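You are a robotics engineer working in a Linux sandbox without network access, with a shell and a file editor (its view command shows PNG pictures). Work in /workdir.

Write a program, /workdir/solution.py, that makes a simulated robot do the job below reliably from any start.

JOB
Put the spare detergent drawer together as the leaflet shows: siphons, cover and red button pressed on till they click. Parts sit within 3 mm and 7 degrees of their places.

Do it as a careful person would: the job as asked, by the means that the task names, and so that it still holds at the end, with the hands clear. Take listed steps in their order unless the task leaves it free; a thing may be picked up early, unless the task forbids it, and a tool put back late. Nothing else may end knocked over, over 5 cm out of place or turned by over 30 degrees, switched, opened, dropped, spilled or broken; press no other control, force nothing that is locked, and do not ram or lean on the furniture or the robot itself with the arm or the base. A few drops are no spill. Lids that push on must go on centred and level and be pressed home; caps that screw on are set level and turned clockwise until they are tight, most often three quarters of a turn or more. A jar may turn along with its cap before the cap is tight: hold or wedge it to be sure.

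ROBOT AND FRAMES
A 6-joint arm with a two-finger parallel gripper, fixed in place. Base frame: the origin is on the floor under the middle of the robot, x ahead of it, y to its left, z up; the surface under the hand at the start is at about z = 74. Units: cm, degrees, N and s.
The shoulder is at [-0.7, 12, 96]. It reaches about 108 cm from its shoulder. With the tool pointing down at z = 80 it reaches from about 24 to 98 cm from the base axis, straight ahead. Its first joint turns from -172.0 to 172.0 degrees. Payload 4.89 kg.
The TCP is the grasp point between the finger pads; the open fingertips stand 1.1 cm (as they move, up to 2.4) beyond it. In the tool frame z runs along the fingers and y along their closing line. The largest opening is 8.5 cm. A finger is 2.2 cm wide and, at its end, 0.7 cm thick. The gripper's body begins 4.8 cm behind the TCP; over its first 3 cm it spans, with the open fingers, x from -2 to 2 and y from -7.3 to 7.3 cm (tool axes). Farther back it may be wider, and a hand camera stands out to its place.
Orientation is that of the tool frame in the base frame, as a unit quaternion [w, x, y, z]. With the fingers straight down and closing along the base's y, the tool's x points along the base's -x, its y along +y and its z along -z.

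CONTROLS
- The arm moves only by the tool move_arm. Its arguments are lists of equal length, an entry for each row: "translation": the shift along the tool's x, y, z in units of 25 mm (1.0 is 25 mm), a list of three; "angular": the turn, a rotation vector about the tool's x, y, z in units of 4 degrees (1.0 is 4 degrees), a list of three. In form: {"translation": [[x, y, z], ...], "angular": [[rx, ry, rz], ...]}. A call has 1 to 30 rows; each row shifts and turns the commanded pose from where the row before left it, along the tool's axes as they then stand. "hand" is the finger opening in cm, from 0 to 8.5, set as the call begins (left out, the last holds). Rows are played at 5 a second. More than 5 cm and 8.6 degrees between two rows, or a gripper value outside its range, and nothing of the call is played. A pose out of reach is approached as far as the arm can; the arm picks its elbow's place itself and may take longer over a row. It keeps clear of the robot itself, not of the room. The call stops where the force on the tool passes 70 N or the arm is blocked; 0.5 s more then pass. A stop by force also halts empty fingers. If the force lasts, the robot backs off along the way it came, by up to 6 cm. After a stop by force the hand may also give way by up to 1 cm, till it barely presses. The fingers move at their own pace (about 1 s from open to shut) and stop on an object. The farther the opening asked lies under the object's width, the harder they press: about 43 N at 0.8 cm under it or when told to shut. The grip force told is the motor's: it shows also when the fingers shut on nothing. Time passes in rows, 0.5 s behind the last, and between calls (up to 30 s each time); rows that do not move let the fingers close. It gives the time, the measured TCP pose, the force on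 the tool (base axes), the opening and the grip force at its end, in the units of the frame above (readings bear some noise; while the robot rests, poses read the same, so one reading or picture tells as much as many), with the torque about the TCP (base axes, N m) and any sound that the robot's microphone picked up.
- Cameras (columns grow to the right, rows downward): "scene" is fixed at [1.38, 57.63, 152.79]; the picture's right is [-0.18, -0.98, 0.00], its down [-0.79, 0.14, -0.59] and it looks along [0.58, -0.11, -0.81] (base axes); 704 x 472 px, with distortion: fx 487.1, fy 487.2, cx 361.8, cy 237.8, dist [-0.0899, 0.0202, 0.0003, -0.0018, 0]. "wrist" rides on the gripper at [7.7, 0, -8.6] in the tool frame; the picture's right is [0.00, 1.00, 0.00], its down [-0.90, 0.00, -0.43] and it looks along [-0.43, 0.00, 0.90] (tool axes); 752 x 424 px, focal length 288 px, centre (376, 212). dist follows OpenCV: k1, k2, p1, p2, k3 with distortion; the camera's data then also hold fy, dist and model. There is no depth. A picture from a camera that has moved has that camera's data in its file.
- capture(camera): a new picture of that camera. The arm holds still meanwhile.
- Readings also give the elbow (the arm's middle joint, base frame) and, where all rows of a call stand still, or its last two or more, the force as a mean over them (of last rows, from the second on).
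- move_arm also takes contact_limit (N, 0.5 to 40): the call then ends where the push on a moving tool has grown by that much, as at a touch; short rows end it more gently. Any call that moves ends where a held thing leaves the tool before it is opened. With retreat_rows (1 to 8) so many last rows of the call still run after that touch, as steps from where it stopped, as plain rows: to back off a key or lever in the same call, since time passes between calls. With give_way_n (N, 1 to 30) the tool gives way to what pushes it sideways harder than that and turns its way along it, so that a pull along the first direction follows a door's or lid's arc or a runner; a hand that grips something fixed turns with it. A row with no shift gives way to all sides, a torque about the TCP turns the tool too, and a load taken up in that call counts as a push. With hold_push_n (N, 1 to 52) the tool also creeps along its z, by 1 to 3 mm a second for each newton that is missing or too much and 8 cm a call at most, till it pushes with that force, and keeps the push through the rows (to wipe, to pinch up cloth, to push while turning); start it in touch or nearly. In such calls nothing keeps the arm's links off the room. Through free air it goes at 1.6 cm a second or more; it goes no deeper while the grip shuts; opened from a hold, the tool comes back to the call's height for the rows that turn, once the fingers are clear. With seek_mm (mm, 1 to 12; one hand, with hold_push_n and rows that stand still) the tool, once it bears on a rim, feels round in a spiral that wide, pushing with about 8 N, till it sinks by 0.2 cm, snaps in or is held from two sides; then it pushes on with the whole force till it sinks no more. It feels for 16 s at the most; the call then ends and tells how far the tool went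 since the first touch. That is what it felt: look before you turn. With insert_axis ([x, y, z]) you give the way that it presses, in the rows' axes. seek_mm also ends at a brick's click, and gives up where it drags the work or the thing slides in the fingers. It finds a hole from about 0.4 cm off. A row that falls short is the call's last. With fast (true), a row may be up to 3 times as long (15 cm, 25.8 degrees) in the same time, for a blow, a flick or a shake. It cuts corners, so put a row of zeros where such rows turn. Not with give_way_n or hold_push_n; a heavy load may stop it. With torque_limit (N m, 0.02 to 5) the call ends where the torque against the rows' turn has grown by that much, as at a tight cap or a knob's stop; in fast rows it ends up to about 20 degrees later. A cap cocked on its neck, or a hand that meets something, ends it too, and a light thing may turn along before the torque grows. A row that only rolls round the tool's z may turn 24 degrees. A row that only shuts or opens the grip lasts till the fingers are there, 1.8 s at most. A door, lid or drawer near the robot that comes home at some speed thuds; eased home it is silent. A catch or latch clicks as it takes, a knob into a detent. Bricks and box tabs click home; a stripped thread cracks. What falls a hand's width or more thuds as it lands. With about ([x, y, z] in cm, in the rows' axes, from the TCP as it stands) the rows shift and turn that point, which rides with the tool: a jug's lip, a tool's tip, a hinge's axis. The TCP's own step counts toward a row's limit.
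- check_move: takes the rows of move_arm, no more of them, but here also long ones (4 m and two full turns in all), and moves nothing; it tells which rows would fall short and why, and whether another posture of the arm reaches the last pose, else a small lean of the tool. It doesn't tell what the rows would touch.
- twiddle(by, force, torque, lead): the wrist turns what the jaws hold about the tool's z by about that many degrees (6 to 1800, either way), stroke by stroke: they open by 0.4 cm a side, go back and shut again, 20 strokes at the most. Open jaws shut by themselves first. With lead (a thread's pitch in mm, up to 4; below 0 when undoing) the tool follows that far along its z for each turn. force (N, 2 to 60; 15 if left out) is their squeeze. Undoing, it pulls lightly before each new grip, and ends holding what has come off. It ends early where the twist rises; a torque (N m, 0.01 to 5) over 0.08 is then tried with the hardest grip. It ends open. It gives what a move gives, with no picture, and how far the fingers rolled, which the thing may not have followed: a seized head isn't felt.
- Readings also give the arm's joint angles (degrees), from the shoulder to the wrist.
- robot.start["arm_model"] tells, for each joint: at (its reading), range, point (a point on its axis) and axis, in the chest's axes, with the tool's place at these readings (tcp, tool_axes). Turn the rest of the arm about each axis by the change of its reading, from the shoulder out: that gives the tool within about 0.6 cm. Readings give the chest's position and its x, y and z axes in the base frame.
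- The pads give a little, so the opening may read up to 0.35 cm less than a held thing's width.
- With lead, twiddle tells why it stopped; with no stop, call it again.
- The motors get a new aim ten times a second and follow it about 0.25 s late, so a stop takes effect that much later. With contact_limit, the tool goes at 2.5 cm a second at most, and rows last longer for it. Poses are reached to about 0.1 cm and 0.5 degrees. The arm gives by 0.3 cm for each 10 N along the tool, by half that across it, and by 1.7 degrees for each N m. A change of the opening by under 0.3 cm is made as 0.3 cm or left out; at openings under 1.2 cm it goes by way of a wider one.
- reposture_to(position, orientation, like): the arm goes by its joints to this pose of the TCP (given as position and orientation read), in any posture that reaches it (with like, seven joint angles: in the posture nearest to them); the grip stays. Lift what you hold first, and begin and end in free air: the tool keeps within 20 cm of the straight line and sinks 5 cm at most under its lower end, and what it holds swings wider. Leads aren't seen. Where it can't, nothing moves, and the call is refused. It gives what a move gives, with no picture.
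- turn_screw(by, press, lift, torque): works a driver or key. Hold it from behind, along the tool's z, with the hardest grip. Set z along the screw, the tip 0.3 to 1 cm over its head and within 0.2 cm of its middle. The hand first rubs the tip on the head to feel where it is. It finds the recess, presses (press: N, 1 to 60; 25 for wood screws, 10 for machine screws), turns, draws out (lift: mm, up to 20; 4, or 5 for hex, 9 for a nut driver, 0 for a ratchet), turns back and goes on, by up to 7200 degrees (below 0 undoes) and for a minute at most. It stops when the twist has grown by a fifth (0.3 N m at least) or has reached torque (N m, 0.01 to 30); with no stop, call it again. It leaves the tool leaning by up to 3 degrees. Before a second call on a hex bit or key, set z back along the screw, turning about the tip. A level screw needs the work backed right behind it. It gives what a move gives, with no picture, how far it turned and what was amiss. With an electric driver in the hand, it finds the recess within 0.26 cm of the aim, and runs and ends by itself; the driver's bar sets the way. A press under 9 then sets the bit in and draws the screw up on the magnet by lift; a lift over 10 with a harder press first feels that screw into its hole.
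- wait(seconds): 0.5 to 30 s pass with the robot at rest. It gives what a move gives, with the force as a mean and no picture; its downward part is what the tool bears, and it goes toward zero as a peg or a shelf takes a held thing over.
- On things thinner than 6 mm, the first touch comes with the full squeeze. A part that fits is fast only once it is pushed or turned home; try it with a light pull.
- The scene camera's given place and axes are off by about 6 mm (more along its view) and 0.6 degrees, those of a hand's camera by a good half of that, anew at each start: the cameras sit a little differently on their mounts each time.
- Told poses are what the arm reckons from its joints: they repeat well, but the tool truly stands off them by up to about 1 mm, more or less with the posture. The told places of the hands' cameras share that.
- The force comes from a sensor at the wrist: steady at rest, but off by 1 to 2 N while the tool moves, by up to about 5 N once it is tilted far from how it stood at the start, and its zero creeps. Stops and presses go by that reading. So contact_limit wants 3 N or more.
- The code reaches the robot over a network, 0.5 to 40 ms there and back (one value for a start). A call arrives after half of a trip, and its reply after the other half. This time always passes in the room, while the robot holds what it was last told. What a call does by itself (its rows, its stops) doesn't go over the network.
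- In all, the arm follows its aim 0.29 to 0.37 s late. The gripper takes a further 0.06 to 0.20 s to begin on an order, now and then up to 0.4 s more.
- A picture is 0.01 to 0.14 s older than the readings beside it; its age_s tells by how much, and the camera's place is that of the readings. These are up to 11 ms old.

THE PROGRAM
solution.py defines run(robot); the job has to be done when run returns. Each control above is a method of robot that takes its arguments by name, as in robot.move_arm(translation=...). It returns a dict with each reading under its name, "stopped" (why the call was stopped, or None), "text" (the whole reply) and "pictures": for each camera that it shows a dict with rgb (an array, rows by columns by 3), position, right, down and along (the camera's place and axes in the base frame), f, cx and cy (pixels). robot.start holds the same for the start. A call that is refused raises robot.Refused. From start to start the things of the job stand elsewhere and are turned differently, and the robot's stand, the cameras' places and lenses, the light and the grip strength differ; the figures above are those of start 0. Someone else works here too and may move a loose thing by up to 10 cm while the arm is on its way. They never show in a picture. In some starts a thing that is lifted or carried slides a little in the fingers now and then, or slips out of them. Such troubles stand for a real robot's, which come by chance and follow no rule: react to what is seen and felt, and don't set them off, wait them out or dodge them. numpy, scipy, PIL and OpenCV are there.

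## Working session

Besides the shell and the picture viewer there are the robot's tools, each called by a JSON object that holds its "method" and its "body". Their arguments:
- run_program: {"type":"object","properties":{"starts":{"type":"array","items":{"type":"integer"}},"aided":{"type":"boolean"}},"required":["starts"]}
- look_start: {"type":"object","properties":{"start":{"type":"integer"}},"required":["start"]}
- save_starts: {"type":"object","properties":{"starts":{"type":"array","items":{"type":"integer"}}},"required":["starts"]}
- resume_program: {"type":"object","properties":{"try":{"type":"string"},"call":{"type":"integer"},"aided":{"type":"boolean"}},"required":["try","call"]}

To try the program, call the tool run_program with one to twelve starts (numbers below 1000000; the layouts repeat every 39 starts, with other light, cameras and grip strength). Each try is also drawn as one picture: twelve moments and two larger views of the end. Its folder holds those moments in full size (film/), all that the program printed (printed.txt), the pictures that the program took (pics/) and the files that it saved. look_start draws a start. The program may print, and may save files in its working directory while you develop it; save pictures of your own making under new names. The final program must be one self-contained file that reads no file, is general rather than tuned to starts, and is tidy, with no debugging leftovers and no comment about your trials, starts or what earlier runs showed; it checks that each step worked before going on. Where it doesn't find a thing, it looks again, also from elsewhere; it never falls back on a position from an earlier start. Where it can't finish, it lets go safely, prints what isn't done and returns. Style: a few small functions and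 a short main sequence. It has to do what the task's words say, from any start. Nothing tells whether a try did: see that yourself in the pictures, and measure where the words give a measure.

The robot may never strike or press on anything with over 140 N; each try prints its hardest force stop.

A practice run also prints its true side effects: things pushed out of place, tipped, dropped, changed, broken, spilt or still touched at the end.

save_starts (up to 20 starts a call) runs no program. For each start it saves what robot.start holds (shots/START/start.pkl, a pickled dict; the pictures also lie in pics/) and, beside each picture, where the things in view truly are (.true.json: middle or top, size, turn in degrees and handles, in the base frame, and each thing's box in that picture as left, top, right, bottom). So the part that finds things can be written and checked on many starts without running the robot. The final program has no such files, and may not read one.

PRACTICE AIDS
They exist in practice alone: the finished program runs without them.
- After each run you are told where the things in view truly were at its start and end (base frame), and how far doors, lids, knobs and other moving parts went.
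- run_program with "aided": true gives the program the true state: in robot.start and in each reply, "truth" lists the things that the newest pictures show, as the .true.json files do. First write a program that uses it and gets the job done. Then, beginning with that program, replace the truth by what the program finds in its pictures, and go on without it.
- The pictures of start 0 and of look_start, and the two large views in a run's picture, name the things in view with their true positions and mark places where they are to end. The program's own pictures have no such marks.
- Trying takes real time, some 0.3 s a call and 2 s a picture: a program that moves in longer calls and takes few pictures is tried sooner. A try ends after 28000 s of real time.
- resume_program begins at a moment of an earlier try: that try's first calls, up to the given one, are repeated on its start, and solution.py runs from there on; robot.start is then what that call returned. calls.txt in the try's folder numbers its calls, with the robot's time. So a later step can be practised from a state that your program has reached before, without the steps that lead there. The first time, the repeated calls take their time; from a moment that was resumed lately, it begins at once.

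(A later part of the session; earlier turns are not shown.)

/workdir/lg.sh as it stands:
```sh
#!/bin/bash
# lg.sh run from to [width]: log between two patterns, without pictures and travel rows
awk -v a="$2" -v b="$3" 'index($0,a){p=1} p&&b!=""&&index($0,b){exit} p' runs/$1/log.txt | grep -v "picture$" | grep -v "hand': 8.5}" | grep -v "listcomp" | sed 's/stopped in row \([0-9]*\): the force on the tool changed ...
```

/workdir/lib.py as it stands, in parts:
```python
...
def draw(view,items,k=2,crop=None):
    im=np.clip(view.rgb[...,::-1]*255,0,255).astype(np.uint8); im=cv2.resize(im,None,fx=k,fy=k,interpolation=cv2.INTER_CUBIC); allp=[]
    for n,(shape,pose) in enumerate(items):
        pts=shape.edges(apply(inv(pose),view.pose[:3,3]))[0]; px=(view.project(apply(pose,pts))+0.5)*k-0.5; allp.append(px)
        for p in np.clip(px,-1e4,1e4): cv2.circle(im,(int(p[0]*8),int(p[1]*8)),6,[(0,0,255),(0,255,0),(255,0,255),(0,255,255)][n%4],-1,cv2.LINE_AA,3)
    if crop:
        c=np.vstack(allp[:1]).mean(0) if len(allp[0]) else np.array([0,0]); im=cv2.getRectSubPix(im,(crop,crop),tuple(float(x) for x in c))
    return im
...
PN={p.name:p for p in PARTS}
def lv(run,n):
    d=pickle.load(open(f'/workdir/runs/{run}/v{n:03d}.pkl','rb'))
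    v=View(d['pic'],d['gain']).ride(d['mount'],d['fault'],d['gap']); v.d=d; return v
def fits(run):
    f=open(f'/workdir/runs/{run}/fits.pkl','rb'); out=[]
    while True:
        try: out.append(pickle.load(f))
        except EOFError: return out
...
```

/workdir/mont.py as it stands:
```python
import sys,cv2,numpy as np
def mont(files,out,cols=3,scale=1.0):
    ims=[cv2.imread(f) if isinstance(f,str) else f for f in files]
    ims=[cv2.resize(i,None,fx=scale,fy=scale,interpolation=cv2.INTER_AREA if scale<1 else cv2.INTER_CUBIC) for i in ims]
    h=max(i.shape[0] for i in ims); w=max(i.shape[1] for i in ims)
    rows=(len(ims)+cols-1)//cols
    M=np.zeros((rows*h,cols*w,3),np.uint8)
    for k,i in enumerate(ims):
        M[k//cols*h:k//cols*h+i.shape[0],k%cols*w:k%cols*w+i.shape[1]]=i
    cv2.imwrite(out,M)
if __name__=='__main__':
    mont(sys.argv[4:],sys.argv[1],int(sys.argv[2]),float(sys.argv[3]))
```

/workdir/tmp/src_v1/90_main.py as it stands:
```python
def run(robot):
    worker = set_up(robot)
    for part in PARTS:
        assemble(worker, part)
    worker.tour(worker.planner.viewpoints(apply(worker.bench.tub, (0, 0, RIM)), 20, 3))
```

```bash
cd /workdir; cat src/40_plan.py src/50_work.py
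```

```text
# ---------------------------------------------------------------- planning

# Where a part lies, how to take it (the tool's pose in the part's frame, the width held, the opening
# to come with, and the side to come from, in the part's axes) and where to put it.
Plan = namedtuple("Plan", "source grasp width opening side target")
STANDOFF = 4.0
ROOMY = 1.0
STEEPEST = 62


def room(cloud, solids):
    """The least distance between points with radii and posed shapes, up to ROOMY."""
    least = ROOMY
    for shape, pose in solids:
        local = apply(inv(pose), cloud[:, :3])
        near = shape.near(local, cloud[:, 3:] + least)
        if near.any():
            least = min(least, (shape.distance(local[near]) - cloud[near, 3]).min())
    return least


def placed(cloud, pose):
    return np.c_[apply(pose, cloud[:, :3]), cloud[:, 3]]


class Planner:
    """Chooses grasps, places and viewpoints that the arm reaches without touching anything."""

    def __init__(self, arm, bench):
        self.arm, self.bench, self.solved = arm, bench, {}

    def joints(self, tool):
        """The joint angles for a pose if it is in reach with the wrist well over the table."""
        key = tuple(np.round(np.r_[tool[:3, 3], 20 * tool[:3, :3].ravel()]))
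        if key not in self.solved:
            joints = self.arm.chain.solve(tool)
            fine = joints is not None and self.arm.chain.forward(joints)[1][3:6, 2].min() > TABLE_Z + 13
            self.solved[key] = joints if fine else None
        return self.solved[key]

    def crowding(self, tool, gaps, but=None):
        """A cost for how near the hand comes to things, the ground and the leaflet; infinite if it touches."""
        cloud = placed(np.vstack([hand_cloud(round(gap, 1)) for gap in gaps]), tool)
        height = (cloud[:, 2] - cloud[:, 3] - self.bench.ground(cloud[:, :3], 0.15)).min()
        free = room(cloud, self.bench.solids(but)) if height > 0.1 else 0
        leaflet = room(cloud, [(LEAFLET, self.bench.tub @ LEAFLET_PLACE)]) if free > 0.08 else -9
        return np.inf if leaflet < -3 else 0.3 / free - 0.3 + 0.02 / height + 0.6 * (ROOMY - leaflet)

    def grasps(self, part, pose):
        """Ways to hold a part that lies at a pose, as (cost, grasp, width), cheapest first."""
        found = []
        for grip, sign, angle in itertools.product(part.grips, (1, -1), range(0, 360, 15)):
            closing = sign * np.asarray(grip.axis)
            slope = abs(pose[2, :3] @ closing)
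            first = -Z if abs(closing[2]) < 0.5 else Y
            hand = frame(np.c_[np.cross(closing, first), closing, first], grip.middle) @ turn(Y, angle)
            lean = 180 - tilt(pose @ hand)
            if slope > 0.35 or lean > STEEPEST:
                continue
            for (rank, depth), side in itertools.product(enumerate(grip.depths), (0, -0.55, 0.55)):
                cost = grip.cost + 0.35 * rank + (lean / 40) ** 2 + 4 * slope + 0.2 * bool(angle % 90)
                cost += bool(side) * (0.1 if lean > 20 else 0.8)
                found.append((cost, hand @ shift(side, 0, depth - fingertip(grip.width)), grip.width))
        return sorted(found, key=lambda f: f[0])

    def approach(self, part, pose, grasp, width):
        """The cost of the best way to come to a grasp, the opening for it and the side to come from."""
        best, itself, tool = (np.inf, None, None), [(part.shape, pose)], pose @ grasp
        if room(placed(hand_cloud(round(width, 1)), tool), itself) < -0.1:
            return best
        for spare, side, cost in ((1.4, Z, 0), (1.4, -tool[:3, 2], 0.2), (0.7, Z, 0.2)):
            gap, start = round(min(width + spare, WIDE_OPEN), 1), shift(*(STANDOFF * side)) @ tool
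            if best[0] > cost + 0.2:
                way = [shift(*(k * side)) @ tool for k in range(4)] + [shift(z=up) @ start for up in (0, 2, 4, 6)]
                free = min(room(placed(hand_cloud(gap), at), itself) for at in way)
                cost += 0.3 / free - 0.3 if free > 0.1 else np.inf
            if best[0] > cost + 0.2 and self.joints(shift(z=5) @ start) is not None:
                cost += self.crowding(tool, (width, gap), part) + self.crowding(start, (gap,), part)
                best = min(best, (cost, gap, side @ pose[:3, :3]), key=lambda b: b[0])
        return best

    def transfer(self, part, pose, targets, steepest=STEEPEST):
        """The best plan to bring a part from a pose to one of the targets, or None."""
        best, plan = 12.0, None
        for cost, grasp, width in self.grasps(part, pose) if targets else ():
            if cost >= best:
                break
            near = [target for target in targets if 180 - tilt(target @ grasp) <= steepest]
            start = self.joints(pose @ grasp) if near else None
            if start is None:
                continue
            taking, opening, side = self.approach(part, pose, grasp, width)
            for target in near:
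                total = cost + taking + ((180 - tilt(target @ grasp)) / 40) ** 2
                end = self.joints(target @ grasp) if total < best else None
                total += np.inf if end is None else np.abs(end - start).sum() / 600 + (end[6] / 170) ** 4
                if total < best and self.joints(shift(z=9) @ target @ grasp) is not None:
                    total += self.crowding(target @ grasp, (width, width + 0.7), part)
                    if total < best:
                        best, plan = total, Plan(pose, grasp, width, opening, side, target)
        return plan

    def to_seat(self, part):
        """A plan to take a part straight to its seat. Only what can't be stood up first goes in at a slant."""
        pose = self.bench.poses[part]
        seats = [self.bench.tub @ part.seat @ shift(z=part.short) @ twin for twin in part.twins]
        return self.transfer(part, pose, seats, 8) or (None if part.stands else self.transfer(part, pose, seats))

    def free_spot(self, part):
        """The roomiest place on the table in front of the board."""
        spots = grid(self.bench.tub @ shift(0, -23, 0), 24, 2, 2).reshape(-1, 3)
        free = np.min([shape.distance(apply(inv(pose), spots)) for shape, pose in self.bench.solids(part)], axis=0)
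        off_reach = np.abs(np.linalg.norm(spots[:, :2] - self.arm.chain.points[0, :2], axis=1) - 58)
        return spots[np.argmax(np.minimum(free, part.radius + 14) - 0.25 * off_reach)]

    def to_free_spot(self, part):
        """A plan to put a part down in the open: upright, or lying so that the next move can stand it up,
        or else as it is."""
        pose, spot = self.bench.poses[part], self.free_spot(part)
        now = part.rest_of(pose)

        def places(*attitudes):
            return [self.bench.set_down(part.shape, turn(Z, yaw) @ attitude, spot)
                    for attitude in attitudes for yaw in range(0, 360, 30)]

        plan = self.transfer(part, pose, places(UPRIGHT)) if part.stands else None
        if plan is None and any(now[2, :3] @ rest[2, :3] > 0.9 for rest in part.awkward):
            halfway = places(*(rest for rest in part.rests if not any(rest is other for other in part.awkward)))
            while plan := self.transfer(part, pose, halfway):
                if self.transfer(part, plan.target, places(UPRIGHT)):
                    break
                halfway = [target for target in halfway if apart(target, plan.target)[1] > 40]
        return plan or self.transfer(part, pose, places(now))

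    def fingertips_on(self, point, but=None):
        """A pose with the shut fingertips straight down on a point, or None."""
        now = np.array(self.arm.reading["joint angles"])
        tools = [frame(self.bench.tub[:3, :3], point + fingertip(0) * Z) @ turn(Z, yaw) @ DOWN for yaw in range(0, 360, 45)]
        costs = [np.inf if self.joints(tool) is None else np.abs(self.joints(tool) - now).sum() / 300
                 + self.crowding(shift(z=0.5) @ tool, (0,), but) for tool in tools]
        return tools[np.argmin(costs)] if np.isfinite(min(costs)) else None

    def viewpoints(self, place, distance, count, leans=(28, 42), points=None, but=None):
        """Poses from which to look at a place from well apart, with the points hidden as little as may be."""
        points = place[None] if points is None else points
        now, options, chosen = np.array(self.arm.reading["joint angles"]), [], []
        for heading, (rank, lean) in itertools.product(range(0, 360, 20), enumerate(leans)):
            tool = self.arm.viewpoint(place, heading, lean, distance)
            joints = self.joints(tool)
            if joints is None or apply(tool, hand_cloud(WIDE_OPEN)[:, :3])[:, 2].min() < self.bench.safe_height:
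                continue
            eye = (tool @ self.arm.mount)[:3, 3]
            hidden = np.any([shape.hides(apply(inv(pose), points), apply(inv(pose), eye))
                             for shape, pose in self.bench.solids(but)], axis=0)
            cost = 4 * hidden.mean() + 0.5 * rank + np.abs(joints - now).sum() / 500 + (joints[6] / 150) ** 2
            options.append((cost + 2 * self.crowding(tool, (WIDE_OPEN,)), unit(eye - place), tool))
        while options and len(chosen) < count:
            chosen.append(min(options, key=lambda o: o[0] + sum(
                4 * max(0, 0.65 - np.linalg.norm(o[1] - other[1])) / 0.65 for other in chosen)))
            options = [o for o in options if o is not chosen[-1] and np.isfinite(o[0])]
        return [tool for cost, _, tool in chosen if np.isfinite(cost)]
# ---------------------------------------------------------------- looking and moving about

SURE = 0.58
SURVEY = [(24, 0), (0, -18), (-24, -6), (-22, 10), (24, -22), (24, 10), (0, 0), (-24, -26), (42, -8), (-42, -8)]
WALL_JOINT = (-0.39, 3.86, RIM)


class Worker:
    """The arm at the bench: it travels, looks, and keeps track of the part in the hand."""

    def __init__(self, arm, tub):
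        self.arm, self.bench = arm, Bench(tub)
        self.planner = Planner(arm, self.bench)
        self.held, self.plan, self.in_hand, self.done = None, None, None, set()

    @property
    def load(self):
        """The pose of the part in the hand."""
        return self.arm.pose @ self.in_hand

    def over(self, tool):
        """The pose straight above at which the hand and its load clear everything on the bench."""
        cloud = hand_cloud(round(self.arm.gap, 1))
        if self.held:
            load = apply(self.in_hand, self.held.shape.corners)
            cloud = np.vstack([cloud, np.c_[load, np.zeros(len(load))]])
        lowest = (apply(tool, cloud[:, :3])[:, 2] - cloud[:, 3]).min()
        tool = shift(z=max(0, self.bench.safe_height - lowest)) @ tool
        depth = -room(placed(cloud, tool), [(LEAFLET, self.bench.tub @ LEAFLET_PLACE)])
        return shift(z=2 * max(0, depth)) @ tool

    def rise(self):
        high = self.over(self.arm.pose)
        if high[2, 3] > self.arm.pose[2, 3] + 0.3:
            self.arm.move(line(self.arm.pose, high, 1.5))

    def travel(self, goal, gap=None):
        """Go up, across and down to a pose; the fingers may take another opening on the way across."""
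        self.rise()
        poses = [self.arm.pose]
        for pose in self.arm.swing(self.arm.pose, self.over(goal)):
            poses += line(poses[-1], self.over(pose), 4.0, 8.0)
        self.arm.move(poses[1:], **({} if gap is None else {"hand": float(gap)}))
        if self.arm.pose[2, 3] > goal[2, 3] + 0.3:
            self.arm.move(line(self.arm.pose, goal, 1.5), contact_limit=8)
        if apart(self.arm.pose, goal)[0] > 1:
            raise Trouble("the arm fell short")

    def tour(self, viewpoints):
        views = []
        for tool in viewpoints:
            self.travel(tool, WIDE_OPEN)
            views.append(self.arm.look())
        return views

    def touch(self, point, start, but=None):
        """Set the shut fingertips on a point, from a height. Returns how much higher than the point they met something."""
        tool = self.planner.fingertips_on(point, but)
        if tool is None:
            raise Trouble("the fingers can't get to a place")
        self.travel(shift(z=start) @ tool, 0)
        self.arm.slide(tool[:3, 3] - 0.7 * Z - self.arm.pose[:3, 3], 0.2, contact_limit=4)
        if self.arm.pose[2, 3] > tool[2, 3] - 0.55:
            self.arm.push(5, 3)
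        return self.arm.pose[2, 3] - tool[2, 3]

    def learn_camera(self):
        """Look at the tub from several sides and feel its height, to fix its pose and the hand camera's.
        Returns the views, or none if they don't agree."""
        arm, bench, viewpoints = self.arm, self.bench, self.planner.viewpoints
        middle = apply(bench.tub, (0, 0, RIM))
        views = self.tour(viewpoints(middle, 23, 3) + viewpoints(middle, 27, 1, (55, 48))
                          + viewpoints(middle, 21, 1, (3, 12, 20)))
        bench.tub, arm.fault, count = calibrate(views, bench.tub, arm.fault, 1.0)
        higher = self.touch(apply(bench.tub, WALL_JOINT), 1.2) if count >= 3 else np.inf
        if abs(higher) > 0.6:
            return []
        bench.tub, arm.fault, _ = calibrate(views, shift(z=higher) @ bench.tub, arm.fault, 0.01)
        return views

    def survey(self, stops, views=()):
        """Look over the bench from a number of stops and note where the missing parts are."""
        bench, views = self.bench, list(views)
        for x, y in SURVEY[:stops]:
            views += self.tour(self.planner.viewpoints(apply(bench.tub, (x, y, 0)), 36, 1, (15, 28, 42)))
        for part in sorted(PARTS, key=lambda p: p.tone == "plastic"):
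            if part not in bench.poses:
                pose, merit = bench.locate(part, views, apply(bench.tub, GRILLE_RACK)) if part is GREY_GRILLE else (None, 0)
                if merit < 0.5:
                    pose, merit = max((pose, merit), bench.search(part, views), key=lambda found: found[1])
                if merit > 0.35:
                    bench.poses[part] = pose

    def review(self, views, around, but):
        """Note loose parts that have turned up close around a place."""
        for part in PARTS:
            loose = part in self.bench.poses and part not in self.done and part is not but
            if loose and not self.bench.shown(part, views):
                pose, merit = self.bench.search(part, views, around)
                if merit > 0.5:
                    self.bench.poses[part] = pose

    def examine(self, part):
        """Find a loose part and measure its pose from close by."""
        for attempt in range(4):
            if part not in self.bench.poses:
                self.survey(3 + 3 * attempt)
            if part in self.bench.poses and self.measure(part, attempt > 0):
                return
        raise Trouble(f"the {part.name} is not to be seen")

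    def measure(self, part, again):
        bench, guess = self.bench, self.bench.poses[part]
        place, points = apply(guess, part.shape.middle), apply(guess, part.shape.skin[::7])
        count, leans = 3 if again or part.period > 180 or part is RED_BUTTON else 2, (42, 28) if again else (28, 42)
        views = self.tour(self.planner.viewpoints(place, 20 + 0.7 * part.radius, count, leans, points, part))
        self.review(views, place, part)
        pose, merit = bench.locate(part, views, place, [guess])
        if merit < SURE:
            pose, merit = max((pose, merit), bench.search(part, views), key=lambda found: found[1])
        if merit < 0.35:
            del bench.poses[part]
            return False
        bench.poses[part] = bench.levelled(part, pose, views)
        return merit > SURE - 0.1 * again and np.linalg.norm(apply(pose, part.shape.middle) - place) < 5

    def inspect(self, parts):
        """Look at parts that were put into the tub. Returns those that aren't in their seats."""
        bench, astray = self.bench, []
        points = np.vstack([apply(bench.poses[part], part.shape.skin[::5]) for part in parts])
        points = points[points[:, 2] > bench.tub[2, 3] + RIM - 1]
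        views = self.tour(self.planner.viewpoints(points.mean(0), 23, 3, points=points, but=parts[0]))
        bench.tub = fit(TUB_BODY, bench.tub, views, level(0.15, 0.01, 0.5, 0.02), bench.solids()[2:], search=6)[0]
        for part in parts:
            seat = bench.seat(part, bench.poses[part])
            pose, share = fit(part, seat, views, spread(0.2, 2), bench.solids(part), search=10)
            distance, angle = apart(seat @ shift(*part.shape.middle), pose @ shift(*part.shape.middle))
            bench.poses[part] = pose
            if share < 0.35 or distance > 0.25 or angle > 4:
                astray.append(part)
        return astray
```

```bash
cd /workdir; cat src/60_skills.py src/90_main.py; cat ed.py; ./lg.sh 014_start1 "INSTALL grey" "" 170 | head -150
```

```text
# ---------------------------------------------------------------- handling

IN_PLANE = np.array([1, 0, 1, 0, 1, 0])
NUDGES = [(0, 0), (0, 0), (0, 0.1), (0, -0.1), (0.12, 0), (-0.12, 0)]
# How a held part may have moved between the pads (across, along the closing line, up), how many pixels
# to search for that, and how much better the picture must then agree.
SLIPS = [(spread((0.08, 0.05, 0.1), (0.25, 1.2, 0.25)), 5, 0), (spread((0.12, 0.05, 0.5), (0.25, 3, 0.25)), 25, 0.06),
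         (spread((0.4, 0.1, 0.5), (4, 10, 4)), 30, 0.15)]


def pick(worker, part, plan):
    """Take a part as planned, after a last look from just above it."""
    arm, bench = worker.arm, worker.bench
    side = plan.source[:3, :3] @ plan.side
    worker.travel(shift(*(STANDOFF * side)) @ plan.source @ plan.grasp, plan.opening)
    seen, share = fit(part, plan.source, [arm.look()], level(0.2, 0.03, 2, 0.4), bench.solids(part), search=8)
    goal = seen @ plan.grasp
    if share < 0.3 or apart(goal, plan.source @ plan.grasp)[0] > 0.6:
        raise Trouble(f"the {part.name} has moved")
    arm.align(shift(*((STANDOFF - 0.5) * side)) @ goal)
    if arm.slide(goal[:3, 3] - arm.pose[:3, 3], 0.5, contact_limit=7) and apart(arm.pose, goal)[0] > 0.2:
        raise Trouble(f"the fingers met something over the {part.name}")
    off = IN_PLANE * to_twist(inv(arm.pose) @ goal)
    arm.set_gap(plan.width - 1.0)
    if not -0.4 < arm.gap - plan.width < 0.2:
        arm.set_gap(max(plan.opening, arm.gap + 0.7))
        raise Trouble(f"the fingers missed the {part.name}")
    worker.held, worker.plan, worker.in_hand = part, plan, from_twist(off) @ inv(plan.grasp)
    del bench.poses[part]
    worker.rise()


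def sense_load(worker, view):
    """Measure how the held part sits in the fingers, in which it may have slid."""
    arm, part, plan = worker.arm, worker.held, worker.plan
    guess = arm.pose @ from_twist(IN_PLANE * to_twist(worker.in_hand @ plan.grasp)) @ inv(plan.grasp)
    across = unit(np.cross(arm.pose[:3, 1], Z))
    pads = frame(np.c_[across, arm.pose[:3, 1], np.cross(across, arm.pose[:3, 1])],
                 apply(arm.pose, (0, 0, fingertip(plan.width) - 0.6)))
    fits = [fit(part, guess, [view], sigma, worker.bench.solids(), search, pivot=pads) + (margin,)
            for sigma, search, margin in SLIPS]
    pose, share, _ = max(fits, key=lambda f: f[1] - f[2])
    if share < 0.2 or arm.gap < plan.width - 0.6:
        raise Trouble(f"the {part.name} is not seen in the hand")
    worker.in_hand = inv(arm.pose) @ pose


def let_go(worker):
    """Open the fingers a little and draw them off the part, the way that they came."""
    arm, pose = worker.arm, worker.load
    arm.set_gap(arm.gap + 0.7)
    worker.bench.poses[worker.held], worker.held = pose, None
    arm.slide(2.5 * unit(0.5 * Z + pose[:3, :3] @ worker.plan.side), 0.5)


def put_down(worker, target):
    """Set the held part on the ground."""
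    arm = worker.arm
    worker.travel(shift(z=2.5) @ target @ inv(worker.in_hand))
    sense_load(worker, arm.look())
    arm.align(shift(z=1.0) @ target @ inv(worker.in_hand))
    arm.slide(-2.6 * Z, 0.15, contact_limit=4)
    let_go(worker)


def aim(worker):
    """Line the held part up over its seat, by pictures that show both. Returns the seat's pose."""
    arm, bench, part = worker.arm, worker.bench, worker.held
    for _ in range(4):
        view = arm.look()
        sense_load(worker, view)
        screens = [(part.shape, worker.load)] + bench.solids()[2:]
        tub, share = fit(TUB_BODY, bench.tub, [view], level(0.1, 0.06, 0.3, 0.1), screens, search=6)
        if share < 0.3:
            raise Trouble("the tub is not where it was")
        seat = tub @ inv(bench.tub) @ bench.seat(part, worker.plan.target)
        goal = seat @ shift(z=part.entry + 0.9) @ inv(worker.in_hand)
        distance, angle = apart(arm.pose, goal)
        if angle > 0.3 or distance > 0.3:
            arm.align(goal)
        if angle < 1 and distance < 0.3:
            break
    return seat


def insert(worker):
    """Lower the held part into its seat as far as it goes lightly, and let go of it."""
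    arm, part = worker.arm, worker.held
    worker.travel(worker.bench.seat(part, worker.plan.target) @ shift(z=part.entry + 1.6) @ inv(worker.in_hand))
    for nudge in NUDGES:
        seat = aim(worker)

        def height():
            return (inv(seat) @ worker.load)[2, 3]

        if not arm.slide(apply(seat, (*nudge, part.entry + 0.5)) - worker.load[:3, 3], 0.4, contact_limit=8):
            arm.slide(-(part.entry + 0.8) * seat[:3, 2], 0.3, contact_limit=8)
        if height() > part.engaged:
            arm.seek()
        if arm.gap < worker.plan.width - 0.6:
            raise Trouble(f"the {part.name} slipped out")
        if height() < part.engaged:
            return let_go(worker)
        worker.in_hand = inv(arm.pose) @ shift(z=min(0, part.entry - height())) @ worker.load
        arm.slide((part.entry + 1 - height()) * Z, 0.5)
    raise Trouble(f"the {part.name} does not go in")


def press(worker, part):
    """Push a part home with the shut fingertips, no harder than it takes."""
    arm, bench = worker.arm, worker.bench
    seat = bench.seat(part, bench.poses[part])
    if -0.3 < worker.touch(apply(seat, part.press), part.engaged + 0.7, part) < part.engaged + 0.1:
        for force in (15, 27, 39, 52) if part.clicks else (15, 27):
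            if not arm.clicked:
                arm.push(force)
        bench.poses[part] = seat
    arm.slide(4 * Z, 1.0)


def bring(worker, part):
    """Take a loose part one move nearer to its seat. Returns whether it is now in there."""
    worker.examine(part)
    seating = worker.planner.to_seat(part)
    plan = seating or worker.planner.to_free_spot(part)
    if plan is None:
        raise Trouble(f"the fingers can't get at the {part.name}")
    pick(worker, part, plan)
    worker.arm.clicked = False
    if seating:
        insert(worker)
    else:
        put_down(worker, plan.target)
    return bool(seating)


def make_fast(worker, part):
    """Press a part that is in its seat home where it needs that. Returns whether it is home."""
    if part.clicks:
        press(worker, part)
        return worker.arm.clicked
    if worker.inspect([part]):
        press(worker, part)
        return not worker.inspect([part])
    return True


def recover(worker):
    """Get the hand empty and clear after something went wrong."""
    arm, bench, part = worker.arm, worker.bench, worker.held
    if part:
        arm.play([arm.pose] * 3)
        if arm.gap < worker.plan.width - 0.6:
            bench.poses[part] = bench.set_down(part.shape, worker.load, apply(worker.load, part.shape.middle))
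            worker.held = None
        else:
            worker.travel(shift(z=2.5) @ worker.plan.source @ inv(worker.in_hand))
            arm.slide(-3 * Z, 0.2, contact_limit=4)
            let_go(worker)
    worker.rise()


def install(worker, part):
    """Bring a part into its seat and make it fast, trying again after trouble. Returns whether that worked."""
    for _ in range(12):
        try:
            recover(worker)
            if bring(worker, part) and make_fast(worker, part):
                worker.done.add(part)
                return True
        except Trouble as trouble:
            print(f"{part.name}: {trouble}; trying again")
    return False


def set_up(arm):
    """Find the tub, from one place after another, and then the parts. Returns the worker, or None."""
    home = arm.pose
    for step in ((0, 0, 0), (0, -20, 8), (0, 20, 8), (-12, 0, 12)):
        arm.play(line(arm.pose, shift(*step) @ home))
        board = rough_tub([View(arm.robot.capture(camera="scene")["pictures"]["scene"]), arm.look()])
        if board is None:
            continue
        worker = Worker(arm, board @ turn(Z, 180 * (board[:2, 1] @ board[:2, 3] < 0)))
        overview = worker.tour(worker.planner.viewpoints(board[:3, 3], 45, 1, (12, 24)))
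        tub = find_tub(overview) if overview else None
        if tub is None:
            continue
        worker.bench.tub, arm.gain = tub, overview[0].gain
        views = worker.learn_camera()
        if views:
            for view in overview + views:
                view.pose = view.told @ arm.fault
            worker.survey(3, overview + views)
            return worker
    return None
def run(robot):
    worker = set_up(Arm(robot))
    for part in PARTS:
        if not install(worker, part):
            print("not done:", part.name)
            break
    print("astray:", [part.name for part in worker.inspect([part for part in PARTS[::-1] if part in worker.done and part.shape is not SIPHON] or PARTS[:1])])
def sub(f,a,b,n=1):
    s=open('/workdir/src/'+f).read(); assert s.count(a)>=1,(f,a); s=s.replace(a,b) if n==0 else s.replace(a,b,n); open('/workdir/src/'+f,'w').write(s)
def between(f,a,b,new):
    s=open('/workdir/src/'+f).read(); i=s.index(a); j=s.index(b,i) if b else len(s); open('/workdir/src/'+f,'w').write(s[:i]+new+s[j:])
INSTALL grey grille
   #173 t358 2r {} -> [ 3.1  -5.39 10.2 ] tilt 0.3 F[ 0.  0. -0.] gap 0.00/26  
  locate grey grille 0.57 [24.98 -7.5   2.92] tilt 1.3 yaw -180 vs truth [-0.   -0.02  0.02] tilt 2
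  locate grey grille 0.57 [24.98 -7.49  2.92] tilt 1.3 yaw -180 vs truth [-0.   -0.01  0.01] tilt 2
  locate grey grille 0.53 [24.98 -7.49  2.96] tilt 1.1 yaw -180 vs truth [ 0.   -0.01  0.06] tilt 2
  locate grey grille 0.56 [24.98 -7.49  2.96] tilt 1.1 yaw -180 vs truth [ 0.   -0.01  0.06] tilt 2
  locate grey grille 0.55 [24.98 -7.47  2.96] tilt 0.9 yaw -179 vs truth [0.01 0.   0.06] tilt 2
  plan grey grille w1.2 open 2.6 lean 0->0 tip [0.  0.  4.6] side [-0.  0.  1.] to [3.05 6.12 0.45]
PICK grey grille
   #184 t387 30r h2.6 -> [24.97 -7.58 11.  ] tilt 0.4 F[-0. -0. -0.] gap 2.64/0  
   #185 t388 1r h2.6 -> [24.97 -7.57 11.02] tilt 0.3 F[-1. -0. -0.] gap 2.64/0  
  fit[pick] grey grille share 0.54 moved [ 0.06  0.01 -0.  ] [ 0.7 -0.   0.1] vs truth [0.01 0.05 0.07] tilt 2
   #187 t389 4r {} -> [24.92 -7.33 10.59] tilt 0.8 F[-0. -0. -0.] gap 2.64/0  
   #188 t391 8r cl7 -> [25.03 -7.41  7.  ] tilt 0.8 F[-0. -0. -0.] gap 2.64/0  
   #189 t392 1r h0.19 -> [25.04 -7.42  7.01] tilt 0.8 F[-0.  0.  0.] gap 1.19/32  
   #190 t394 7r {} -> [24.98 -7.45 14.78] tilt 0.8 F[-0.  0. -1.] gap 1.19/32  
INSERT
   #191 t397 10r {} -> [ 3.14  6.27 14.67] tilt 0.4 F[-1.  0. -0.] gap 1.19/32  
   #192 t398 2r cl8 -> [ 3.14  6.15 13.21] tilt 0.3 F[-0. -1.  0.] gap 1.19/32  
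  in hand [ 0.11  0.02 -0.02] [ 0.1 -0.7 -0.1] vs truth [-0.05 -0.04  0.04] tilt 1
  fit[aim] tub share 0.88 moved [-0.1   0.08  0.03] [ 0.1 -0.   0. ] 
   #194 t400 4r {} -> [ 3.07  6.17 12.48] tilt 0.7 F[-0. -0. -0.] gap 1.19/32  
  in hand [-0.01 -0.   -0.1 ] [ 0.2  3.7 -0.1] vs truth [-0.17  0.17  0.1 ] tilt 1
  fit[aim] tub share 0.87 moved [-0.08  0.05  0.02] [ 0.1 -0.   0. ] 
   #196 t402 4r {} -> [ 2.97  6.17 12.5 ] tilt 3.7 F[-1.  0. -1.] gap 1.19/32  
  in hand [-0.1  -0.02 -0.07] [ 0.2  8.1 -0.1] vs truth [-0.29  0.3   0.1 ] tilt 4
  fit[aim] tub share 0.84 moved [-0.07  0.06  0.04] [ 0.1 -0.   0. ] 
   #198 t403 4r {} -> [ 2.92  6.18 12.47] tilt 8.6 F[-1. -0. -1.] gap 1.19/32  
  in hand [-0.1  -0.02 -0.07] [ 0.1  7.9 -0. ] vs truth [-0.36  0.28  0.07] tilt 9
  fit[aim] tub share 0.87 moved [-0.06  0.04 -0.02] [0.1 0.  0. ] 
   #200 t405 4r {} -> [ 2.82  6.12 12.35] tilt 7.5 F[-1. -0. -0.] gap 1.19/32  
   #201 t406 1r cl8 -> [ 2.73  6.03 12.04] tilt 7.5 F[-1.  0. -0.] gap 1.19/32  
   #202 t407 18r cl8 -> [ 2.7   6.04 11.21] tilt 7.8 F[-2.  0. -0.] gap 1.19/31 touch r6
   #203 t424 5r {'hold_push_n': 10, 'seek_mm': 4, 'insert_axis': [0.1349530716766233, 0.002243114828069548, 0.9908494521777322]} -> [ 2.44  5.79 10.94] tilt 8.1 F[-2. -2.
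   #204 t426 4r {} -> [ 2.4   5.78 12.18] tilt 7.7 F[-1. -0. -1.] gap 1.19/32  
  in hand [-0.08  0.06 -0.04] [-0.1  7.7  0.1] vs truth [-0.42  0.35 -0.06] tilt 11
  fit[aim] tub share 0.81 moved [-0.03 -0.01 -0.  ] [ 0.  -0.1 -0.1] 
   #206 t427 4r {} -> [ 2.98  6.08 12.48] tilt 7.7 F[-1. -0. -1.] gap 1.19/31  
  in hand [-0.11  0.04 -0.04] [0.  7.7 0. ] vs truth [-0.4   0.3  -0.06] tilt 11
  fit[aim] tub share 0.86 moved [-0.02 -0.02  0.01] [ 0.1 -0.  -0.1] 
   #208 t429 4r {} -> [ 2.86  6.05 12.48] tilt 7.7 F[-1. -0. -0.] gap 1.19/32  
   #209 t430 2r cl8 -> [ 2.98  6.05 12.04] tilt 7.7 F[-1.  0. -0.] gap 1.19/32  
   #210 t432 18r cl8 -> [ 2.95  6.08 11.07] tilt 7.7 F[-2.  0. -0.] gap 1.19/32 touch r7
   #211 t449 5r {'hold_push_n': 10, 'seek_mm': 4, 'insert_axis': [0.13368393163333148, -0.006016826718789829, 0.9910057538779937]} -> [ 2.54  6.36 10.8 ] tilt 7.8 F[-7. -
   #212 t450 4r {} -> [ 2.75  6.44 12.17] tilt 7.8 F[-1. -0. -1.] gap 1.19/32  
  in hand [-0.23  0.01 -0.17] [-0.1  7.1  0. ] vs truth [-0.3   0.32  0.08] tilt 14
  fit[aim] tub share 0.87 moved [0.05 0.04 0.01] [ 0. -0.  0.] 
   #214 t452 4r {} -> [ 2.85  6.16 12.38] tilt 7.2 F[-1. -0. -1.] gap 1.19/32  
  in hand [-0.27 -0.02 -0.19] [ 0.   7.1 -0. ] vs truth [-0.35  0.23  0.11] tilt 13
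  fit[aim] tub share 0.86 moved [0.06 0.03 0.03] [ 0.1  0.  -0. ] 
   #216 t453 2r cl8 -> [ 2.85  6.13 11.91] tilt 7.2 F[-0.  0. -1.] gap 1.19/32  
   #217 t455 18r cl8 -> [ 2.82  6.17 10.9 ] tilt 7.1 F[-1.  1. -0.] gap 1.19/32 touch r7
   #218 t472 5r {'hold_push_n': 10, 'seek_mm': 4, 'insert_axis': [0.12372716543026782, -0.0038576044276504365, 0.992308776249949]} -> [ 2.17  6.27 10.56] tilt 7.0 F[-8.  
   #219 t474 4r {} -> [ 2.39  6.43 12.06] tilt 7.0 F[-1.  0. -1.] gap 1.19/32  
TROUBLE the grey grille does not go in
   #220 t475 3r {} -> [ 2.39  6.43 12.05] tilt 7.0 F[-1.  0. -1.] gap 1.19/32  
   #221 t476 3r {} -> [ 2.38  6.42 14.65] tilt 7.0 F[-0. -0. -1.] gap 1.19/32  
   #222 t479 10r {} -> [24.74 -7.51 14.49] tilt 7.2 F[-1.  0. -1.] gap 1.19/32  
   #223 t482 5r cl8 -> [24.74 -7.49  9.33] tilt 7.2 F[-1.  0. -1.] gap 1.19/32  
   #224 t483 16r cl4 -> [24.76 -7.42  8.73] tilt 7.2 F[-0. -0.  0.] gap 1.19/33 touch r6
LET_GO
   #225 t484 1r h1.89 -> [24.75 -7.42  8.73] tilt 7.2 F[-1.  0. -0.] gap 1.88/0  
   #226 t486 5r {} -> [24.75 -7.42 11.22] tilt 7.2 F[-1.  0. -0.] gap 1.88/0  
   #227 t487 2r {} -> [24.76 -7.42 11.62] tilt 7.2 F[-1. -0. -1.] gap 1.88/0  
  locate front panel 0.38 [ 46.74 -13.55  -1.13] tilt 72.0 yaw -68 vs truth [ 48.55 -40.51  -3.33] tilt 0
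  locate grey grille 0.52 [43.44 -9.66  0.4 ] tilt 96.5 yaw 6 vs truth [-1.12  0.17  1.1 ] tilt 84
  locate grey grille 0.68 [44.48 -9.06 -0.76] tilt 84.0 yaw -112 vs truth [ 0.03 -0.15 -0.06] tilt 84
  locate grey grille 0.72 [44.4  -9.03 -0.69] tilt 84.1 yaw -112 vs truth [ 0.   -0.07  0.02] tilt 84
  plan grey grille None
  plan grey grille None
  plan grey grille w3.2 open 4.6 lean 6->6 tip [ 0.   -0.45  5.85] side [0. 0. 1.] to [ 26.84 -25.75  -0.97]
PICK grey grille
   #238 t509 7r h4.6 -> [41.97 -8.03  9.  ] tilt 5.9 F[-1.  0.  0.] gap 4.59/0  
   #239 t511 4r cl8 -> [41.88 -8.05  5.46] tilt 6.3 F[-0. -0. -0.] gap 4.59/0  
  fit[pick] grey grille share 0.52 moved [0.   0.02 0.02] [ 0.4 -0.3  0. ] vs truth [ 0.01 -0.05  0.02] tilt 84
   #241 t513 4r {} -> [41.9  -7.92  4.95] tilt 5.5 F[ 0. -0.  1.] gap 4.59/0  
   #242 t515 7r cl7 -> [41.87 -7.99  1.47] tilt 5.5 F[-1. -1. -0.] gap 4.59/0  
   #243 t516 1r h2.2 -> [41.87 -8.    1.57] tilt 5.7 F[-1. -0. -0.] gap 3.20/30  
   #244 t518 7r {} -> [41.88 -8.   10.35] tilt 5.5 F[-1.  0. -1.] gap 3.20/29  
PUT_DOWN
   #245 t521 11r {} -> [ 21.38 -24.32  10.33] tilt 5.8 F[ 0. -0. -0.] gap 3.20/30  
   #246 t524 6r cl8 -> [ 21.34 -24.22   4.02] tilt 5.7 F[-0. -0.  0.] gap 3.20/29  
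  in hand [-0.04  0.    0.03] [ 0.   0.5 -0. ] vs truth [-0.06 -0.08  0.  ] tilt 84
   #248 t526 4r {} -> [ 21.43 -24.36   2.55] tilt 5.6 F[-1. -0.  0.] gap 3.20/30  
   #249 t528 18r cl4 -> [ 21.39 -24.34   1.57] tilt 5.6 F[-0. -0.  1.] gap 3.20/29 touch r9
LET_GO
   #250 t530 1r h3.90 -> [ 21.39 -24.34   1.57] tilt 5.6 F[ 0. -0.  1.] gap 3.89/0  
   #251 t532 5r {} -> [ 21.36 -24.37   4.1 ] tilt 5.6 F[-0.  0. -0.] gap 3.89/0  
   #252 t533 6r {} -> [ 21.32 -24.4   10.13] tilt 5.6 F[-0.  0. -0.] gap 3.89/0  
  locate grey grille 0.70 [ 24.02 -25.04  -0.73] tilt 84.2 yaw -105 vs truth [-0.02 -0.01 -0.03] tilt 84
  plan grey grille None
  plan grey grille None
  plan grey grille w3.2 open 4.6 lean 6->6 tip [ 0.   -0.45  5.85] side [ 0. -0.  1.] to [ 26.84 -25.75  -0.97]
PICK grey grille
   #257 t547 25r h4.6 -> [ 21.46 -24.3    8.95] tilt 5.9 F[-0. -0.  0.] gap 4.59/0  
   #258 t549 4r cl8 -> [ 21.36 -24.39   5.46] tilt 6.1 F[ 0. -0.  0.] gap 4.59/0  
  fit[pick] grey grille share 0.57 moved [-0.01  0.02  0.01] [0.4 0.  0. ] vs truth [-0.01  0.01 -0.02] tilt 84
   #260 t550 4r {} -> [ 21.44 -24.27   4.94] tilt 5.5 F[-1. -0. -0.] gap 4.59/0  
   #261 t552 8r cl7 -> [ 21.43 -24.36   1.43] tilt 5.5 F[ 0. -0.  0.] gap 4.59/0  
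   #262 t554 1r h2.2 -> [ 21.43 -24.36   1.44] tilt 5.5 F[-0. -1.  1.] gap 3.20/29  
   #263 t556 7r {} -> [ 21.39 -24.4   10.32] tilt 5.5 F[-0.  0. -1.] gap 3.20/30  
PUT_DOWN
   #264 t557 3r {} -> [ 21.53 -24.33  10.4 ] tilt 6.1 F[-0. -0. -0.] gap 3.20/29  
   #265 t560 6r cl8 -> [ 21.41 -24.36   4.05] tilt 6.0 F[-0.  1.  0.] gap 3.20/29  
  in hand [-0.03  0.   -0.02] [ 0.   0.7 -0. ] vs truth [-0.05 -0.11 -0.04] tilt 84
   #267 t562 4r {} -> [ 21.36 -24.27   2.48] tilt 5.3 F[-0. -0.  0.] gap 3.20/29  
   #268 t564 18r cl4 -> [ 21.36 -24.26   1.45] tilt 5.3 F[-0. -1.  0.] gap 3.20/30 touch r10
LET_GO
   #269 t565 1r h3.90 -> [ 21.36 -24.26   1.44] tilt 5.3 F[-1. -1.  0.] gap 3.89/0  
   #270 t567 6r {} -> [ 21.37 -24.24   3.93] tilt 5.3 F[ 0. -0. -0.] gap 3.89/0  
   #271 t569 6r {} -> [ 21.3  -24.29  10.06] tilt 5.3 F[-0. -0.  0.] gap 3.89/0  
  locate grey grille 0.67 [ 23.96 -24.94  -0.7 ] tilt 83.9 yaw -105 vs truth [ 0.01 -0.09  0.  ] tilt 84
  plan grey grille None
  plan grey grille None
  plan grey grille w3.2 open 4.6 lean 6->6 tip [ 0.   -0.45  5.85] side [-0.  0.  1.] to [ 26.84 -25.75  -0.97]
PICK grey grille
   #276 t582 25r h4.6 -> [ 21.38 -24.3    8.94] tilt 6.0 F[ 0. -1. -0.] gap 4.65/0  
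   #277 t584 4r cl8 -> [ 21.38 -24.2    5.51] tilt 6.0 F[-0. -0.  0.] gap 4.65/0  
  fit[pick] grey grille share 0.52 moved [-0.02  0.01  0.01] [ 0.2  0.1 -0. ] vs truth [ 0.01 -0.07  0.  ] tilt 84
   #279 t586 4r {} -> [ 21.37 -24.32   4.97] tilt 6.0 F[-1. -1.  0.] gap 4.65/0  
   #280 t588 8r cl7 -> [ 21.3  -24.22   1.4 ] tilt 6.0 F[-0. -0.  0.] gap 4.65/0  
   #281 t589 1r h2.2 -> [ 21.31 -24.22   1.41] tilt 6.0 F[-0. -0. -0.] gap 3.20/29  
   #282 t591 7r {} -> [ 21.25 -24.23  10.35] tilt 6.0 F[-0. -0. -0.] gap 3.20/28  
PUT_DOWN
   #283 t592 3r {} -> [ 21.34 -24.25  10.36] tilt 6.0 F[-1.  0. -0.] gap 3.20/29  
   #284 t596 6r cl8 -> [ 21.38 -24.33   3.94] tilt 6.5 F[-1.  0.  0.] gap 3.20/29  
  in hand [-0.1  -0.   -0.07] [-0.1  0.2  0. ] vs truth [-0.   -0.03  0.  ] tilt 84
   #286 t597 4r {} -> [ 21.27 -24.32   2.44] tilt 5.8 F[-0.  0. -0.] gap 3.20/28  
   #287 t600 18r cl4 -> [ 21.28 -24.3    1.4 ] tilt 5.8 F[-0. -0.  0.] gap 3.20/29 touch r10
LET_GO
   #288 t601 1r h3.90 -> [ 21.28 -24.3    1.4 ] tilt 5.8 F[-0. -0.  0.] gap 3.89/0  
   #289 t603 6r {} -> [ 21.29 -24.28   3.89] tilt 5.8 F[-1.  0.  0.] gap 3.89/0  
   #290 t604 6r {} -> [ 21.26 -24.21  10.11] tilt 5.8 F[-0. -0.  0.] gap 3.89/0  
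  locate grey grille 0.68 [ 23.99 -24.98  -0.77] tilt 83.8 yaw -105 vs truth [-0.   -0.04 -0.06] tilt 84
  plan grey grille None
  plan grey grille None
  plan grey grille w3.2 open 4.6 lean 6->6 tip [ 0.   -0.3   5.85] side [0. 0. 1.] to [ 26.84 -25.75  -0.97]
PICK grey grille
   #295 t618 25r h4.6 -> [ 21.44 -24.2    9.  ] tilt 5.7 F[-0. -0.  0.] gap 4.65/0  
   #296 t620 4r cl8 -> [ 21.35 -24.29   5.56] tilt 6.2 F[-1.  0.  0.] gap 4.65/0  
  fit[pick] grey grille share 0.55 moved [ 0.03  0.03 -0.03] [0.3 0.1 0. ] vs truth [-0.   -0.08 -0.06] tilt 84
   #298 t621 4r {} -> [ 21.43 -24.3    5.07] tilt 5.7 F[-0. -0.  0.] gap 4.65/0  
   #299 t624 8r cl7 -> [ 21.36 -24.27   1.49] tilt 5.7 F[-1. -0.  0.] gap 4.65/0  
   #300 t625 1r h2.2 -> [ 21.46 -24.28   1.52] tilt 5.7 F[-1. -0.  1.] gap 3.20/29  
   #301 t627 7r {} -> [ 21.41 -24.28  10.47] tilt 5.7 F[-0. -1. -1.] gap 3.20/28  
PUT_DOWN
   #302 t628 3r {} -> [ 21.39 -24.31  10.59] tilt 5.7 F[-0. -0. -1.] gap 3.20/28  
   #303 t632 6r cl8 -> [ 21.32 -24.32   4.07] tilt 6.2 F[-0. -1.  0.] gap 3.20/29  
  in hand [-0.04 -0.   -0.02] [-0.   0.3  0. ] vs truth [ 0.04 -0.11 -0.16] tilt 84
   #305 t633 4r {} -> [ 21.31 -24.32   2.63] tilt 5.6 F[-0. -1.  1.] gap 3.20/28  
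```

```bash
cd /workdir; cat lib.py ov.py; ls runs; ./lg.sh 014_start1 "INSTALL green" "INSTALL grey" 330 | grep -A1 -B3 seek | cut -c1-420 | head -60
```

```text
import sys,glob,pickle,json
sys.path.insert(0,'/workdir')
for _f in sorted(glob.glob('/workdir/src/*.py')):
    exec(compile(open(_f).read(),_f,'exec'))
from mont import mont
np.set_printoptions(precision=3,suppress=True,linewidth=150)

class Fake:
    def __init__(s,st): s.start=st
def load(s):
    d=sorted(glob.glob(f'/workdir/runs/*_start{s}/rec.pkl'))[-1]
    st,rec=pickle.load(open(d,'rb')); arm=Arm(Fake(st)); V={}; T={t['name']:t for t in st['truth']}
    for tag,p,r in rec:
        if p is None: continue
        V[tag]=View(p,arm.gain).ride(arm.mount,arm.fault,r['finger_gap'])
        if arm.gain is None: arm.gain=V[tag].gain
        T.update({t['name']:t for t in r['truth']})
    return st,arm,V,T
def draw(view,items,k=2,crop=None):
    im=np.clip(view.rgb[...,::-1]*255,0,255).astype(np.uint8); im=cv2.resize(im,None,fx=k,fy=k,interpolation=cv2.INTER_CUBIC); allp=[]
    for n,(shape,pose) in enumerate(items):
        pts=shape.edges(apply(inv(pose),view.pose[:3,3]))[0]; px=(view.project(apply(pose,pts))+0.5)*k-0.5; allp.append(px)
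        for p in np.clip(px,-1e4,1e4): cv2.circle(im,(int(p[0]*8),int(p[1]*8)),6,[(0,0,255),(0,255,0),(255,0,255),(0,255,255)][n%4],-1,cv2.LINE_AA,3)
    if crop:
        c=np.vstack(allp[:1]).mean(0) if len(allp[0]) else np.array([0,0]); im=cv2.getRectSubPix(im,(crop,crop),tuple(float(x) for x in c))
    return im
S14=[0,1,2,3,4,5,7,8,9,11,14,16,18,21]
TN={GREEN_SIPHON:'green siphon',BLUE_SIPHON:'blue siphon',GREY_GRILLE:'grey powder grille',BLUE_COVER:'pale blue siphon cover',TEAL_GATE:'teal liquid gate',RED_BUTTON:'red release button',FRONT_PANEL:'drawer front panel',GEL_INSERT:'yellow gel insert'}
def cmp(part,pose,T):
    if pose is None: return 'NONE'
    t=T[TN[part]]; c=apply(pose,part.shape.middle)-t['centre']-np.array([0,0,0.15])
    tilt=np.degrees(np.arccos(np.clip(pose[2,2],-1,1))); yaw=np.degrees(np.arctan2(pose[1,0],pose[0,0]))
    return 'd %.2f dz %.2f tilt %3.0f/%3.0f dyaw %4.0f'%(np.linalg.norm(c[:2]),c[2],tilt,t.get('tilt',0),(yaw-t['yaw']+part.period/2)%part.period-part.period/2)
PN={p.name:p for p in PARTS}
def lv(run,n):
    d=pickle.load(open(f'/workdir/runs/{run}/v{n:03d}.pkl','rb'))
    v=View(d['pic'],d['gain']).ride(d['mount'],d['fault'],d['gap']); v.d=d; return v
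def fits(run):
    f=open(f'/workdir/runs/{run}/fits.pkl','rb'); out=[]
    while True:
        try: out.append(pickle.load(f))
        except EOFError: return out
def pics(run): return sorted(int(f[-7:-4]) for f in glob.glob(f'/workdir/runs/{run}/v[0-9]*.pkl'))
# ov.py run k crop n[:i] ...   overlay of the i-th fit made on picture n
from lib import *
run=sys.argv[1]; k=float(sys.argv[2]); crop=int(sys.argv[3]); F=fits(run); ims=[]
for a in sys.argv[4:]:
    n,*ii=a.split(':'); n=int(n); v=lv(run,n); ff=[f for f in F if n in f[1]]
    items=[(TUB if ff[int(i)][0]=='tub' else PN[ff[int(i)][0]].shape,ff[int(i)][3]) for i in ii]
    im=draw(v,items,k,crop if items else None); cv2.putText(im,a,(5,25),0,0.8,(0,0,255),2); ims.append(im)
mont(ims,'tmp/a.png',max(1,1900//ims[0].shape[1]),1)
002_start1
004_start0
005_start15
005_start2
005_start4
006_start4
007_start4
008_start0
008_start2
009_start1
009_start11
009_start14
009_start16
009_start18
009_start21
009_start3
009_start4
009_start5
009_start7
009_start8
009_start9
010_start0
011_start0
012_start2
012_start4
013_start16
013_start18
013_start2
013_start5
014_start1
   #158 t332 4r {} -> [ 2.93 -5.38  8.56] tilt 2.8 F[-0. -0. -0.] gap 1.91/28  
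   #159 t333 2r cl8 -> [ 2.83 -5.07  8.23] tilt 2.8 F[-1. -0.  0.] gap 1.91/28  
   #160 t334 12r cl8 -> [ 2.86 -5.1   7.51] tilt 2.7 F[-0. -0. -0.] gap 1.91/28 touch r5
   #161 t340 5r {'hold_push_n': 10, 'seek_mm': 4, 'insert_axis': [0.047511967938916044, 6.995872435263534e-05, 0.998870666306879]} -> [ 2.9  -5.26  5.02] tilt 3.6 F[-1. -0.  0.] gap 1.91/28 stopped in row 5: it sank and bears again, or is held from two sides;  the tool went since the first touch: [-0.1, -0.1, -1.26] stopped in r
LET_GO
```

```bash
cd /workdir; python ov.py 014_start1 3 620 193 195 197 193:0 195:0 197:0; ./lg.sh 014_start1 "INSTALL green" "INSTALL grey" 200 | grep -A16 "^INSERT" | cut -c1-200 | head -70
```

```text
INSERT
   #60 t144 13r {} -> [ 2.9   0.74 12.49] tilt 0.3 F[-0. -1. -0.] gap 2.01/27  
   #61 t146 4r cl8 -> [3.09 0.82 9.38] tilt 0.7 F[-0. -0.  0.] gap 2.01/28  
  in hand [-0.05 -0.04  0.14] [ 0.1 -0.7  0. ] vs truth [ 0.11  0.09 -0.23] tilt 1
  fit[aim] tub share 0.84 moved [-0.04 -0.01  0.04] [-0.  0.  0.] 
   #63 t148 4r {} -> [2.96 0.71 8.72] tilt 0.6 F[-0. -0.  0.] gap 2.01/28  
  in hand [-0.08 -0.05  0.17] [ 0.1 -0.3  0. ] vs truth [ 0.09  0.09 -0.32] tilt 1
  fit[aim] tub share 0.85 moved [-0.04 -0.    0.03] [-0.  0.  0.] 
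   #65 t149 4r {} -> [2.94 0.72 8.81] tilt 0.6 F[-1. -0.  0.] gap 2.01/28  
   #66 t150 2r cl8 -> [2.87 1.04 8.4 ] tilt 0.6 F[-0. -1.  0.] gap 2.01/28  
   #67 t153 12r cl8 -> [2.87 0.94 5.11] tilt 0.5 F[ 1. -0.  1.] gap 2.01/28 touch r12
LET_GO
   #68 t154 1r h2.71 -> [2.77 1.05 5.1 ] tilt 0.5 F[ 0. -0.  0.] gap 2.71/0  
   #69 t156 5r {} -> [2.8  1.   7.61] tilt 0.5 F[-0. -0. -0.] gap 2.71/0  
PRESS green siphon
   #70 t157 3r {} -> [ 2.9   0.99 10.17] tilt 0.5 F[-1. -0. -0.] gap 2.71/0  
   #71 t158 3r h0.0 -> [ 2.97  0.87 10.15] tilt 0.3 F[-0. -0.  0.] gap 0.00/24  
--
INSERT
   #153 t327 11r {} -> [ 2.86 -5.34 12.2 ] tilt 0.4 F[-0. -0. -0.] gap 1.91/29  
   #154 t329 3r cl8 -> [ 3.09 -5.34  9.3 ] tilt 0.3 F[-0. -0. -0.] gap 1.91/28  
  in hand [-0.12 -0.05 -0.07] [0.  2.2 0. ] vs truth [ 0.04  0.01 -0.1 ] tilt 4
  fit[aim] tub share 0.85 moved [-0.07  0.06  0.04] [-0.1  0.   0. ] 
   #156 t330 4r {} -> [ 2.93 -5.34  8.57] tilt 1.8 F[ 0. -1.  0.] gap 1.91/28  
  in hand [-0.13 -0.08 -0.03] [0.1 2.8 0. ] vs truth [ 0.09 -0.05 -0.17] tilt 2
  fit[aim] tub share 0.84 moved [-0.05  0.06  0.01] [-0.1  0.   0. ] 
   #158 t332 4r {} -> [ 2.93 -5.38  8.56] tilt 2.8 F[-0. -0. -0.] gap 1.91/28  
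   #159 t333 2r cl8 -> [ 2.83 -5.07  8.23] tilt 2.8 F[-1. -0.  0.] gap 1.91/28  
   #160 t334 12r cl8 -> [ 2.86 -5.1   7.51] tilt 2.7 F[-0. -0. -0.] gap 1.91/28 touch r5
   #161 t340 5r {'hold_push_n': 10, 'seek_mm': 4, 'insert_axis': [0.047511967938916044, 6.995872435263534e-05, 0.998870666306879]} -> [ 2.9  -5.26  5.02] tilt 3.6 F[-1. -0.  0.] gap 1.91/28 stopped in
LET_GO
   #162 t341 1r h2.61 -> [ 2.9  -5.26  5.02] tilt 3.6 F[-0. -0. -1.] gap 2.61/0  
   #163 t343 5r {} -> [ 2.9  -5.16  7.5 ] tilt 3.6 F[-0.  0. -0.] gap 2.61/0  
PRESS blue siphon
   #164 t344 3r {} -> [ 2.92 -5.2  10.22] tilt 3.6 F[-0. -0. -1.] gap 2.61/0  
```

View /workdir/tmp/a.png

```text
read_image /workdir/tmp/a.png failed: ret.returncode=1, ret.stderr=b'convert: the picture is 2256x7632 pixels; each side may be at most 4096\n'
```

```bash
cd /workdir; cat > t20.py <<'E'
from lib import *
run=sys.argv[1]; F=fits(run); ims=[]
for n in map(int,sys.argv[2:]):
    v=lv(run,n); ff=[f for f in F if n in f[1] and f[0]!='tub']
    for items in ([],[(PN[ff[0][0]].shape,ff[0][3])]):
        im=draw(v,items,4)[4*150:4*330,4*320:4*430]; ims.append(np.ascontiguousarray(im))
mont(ims,'tmp/a.png',len(ims),1)
E
python t20.py 014_start1 193 195; python -c "
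from PIL import Image; print(Image.open('/workdir/tmp/a.png').size)"
```

```text
(1760, 720)
```

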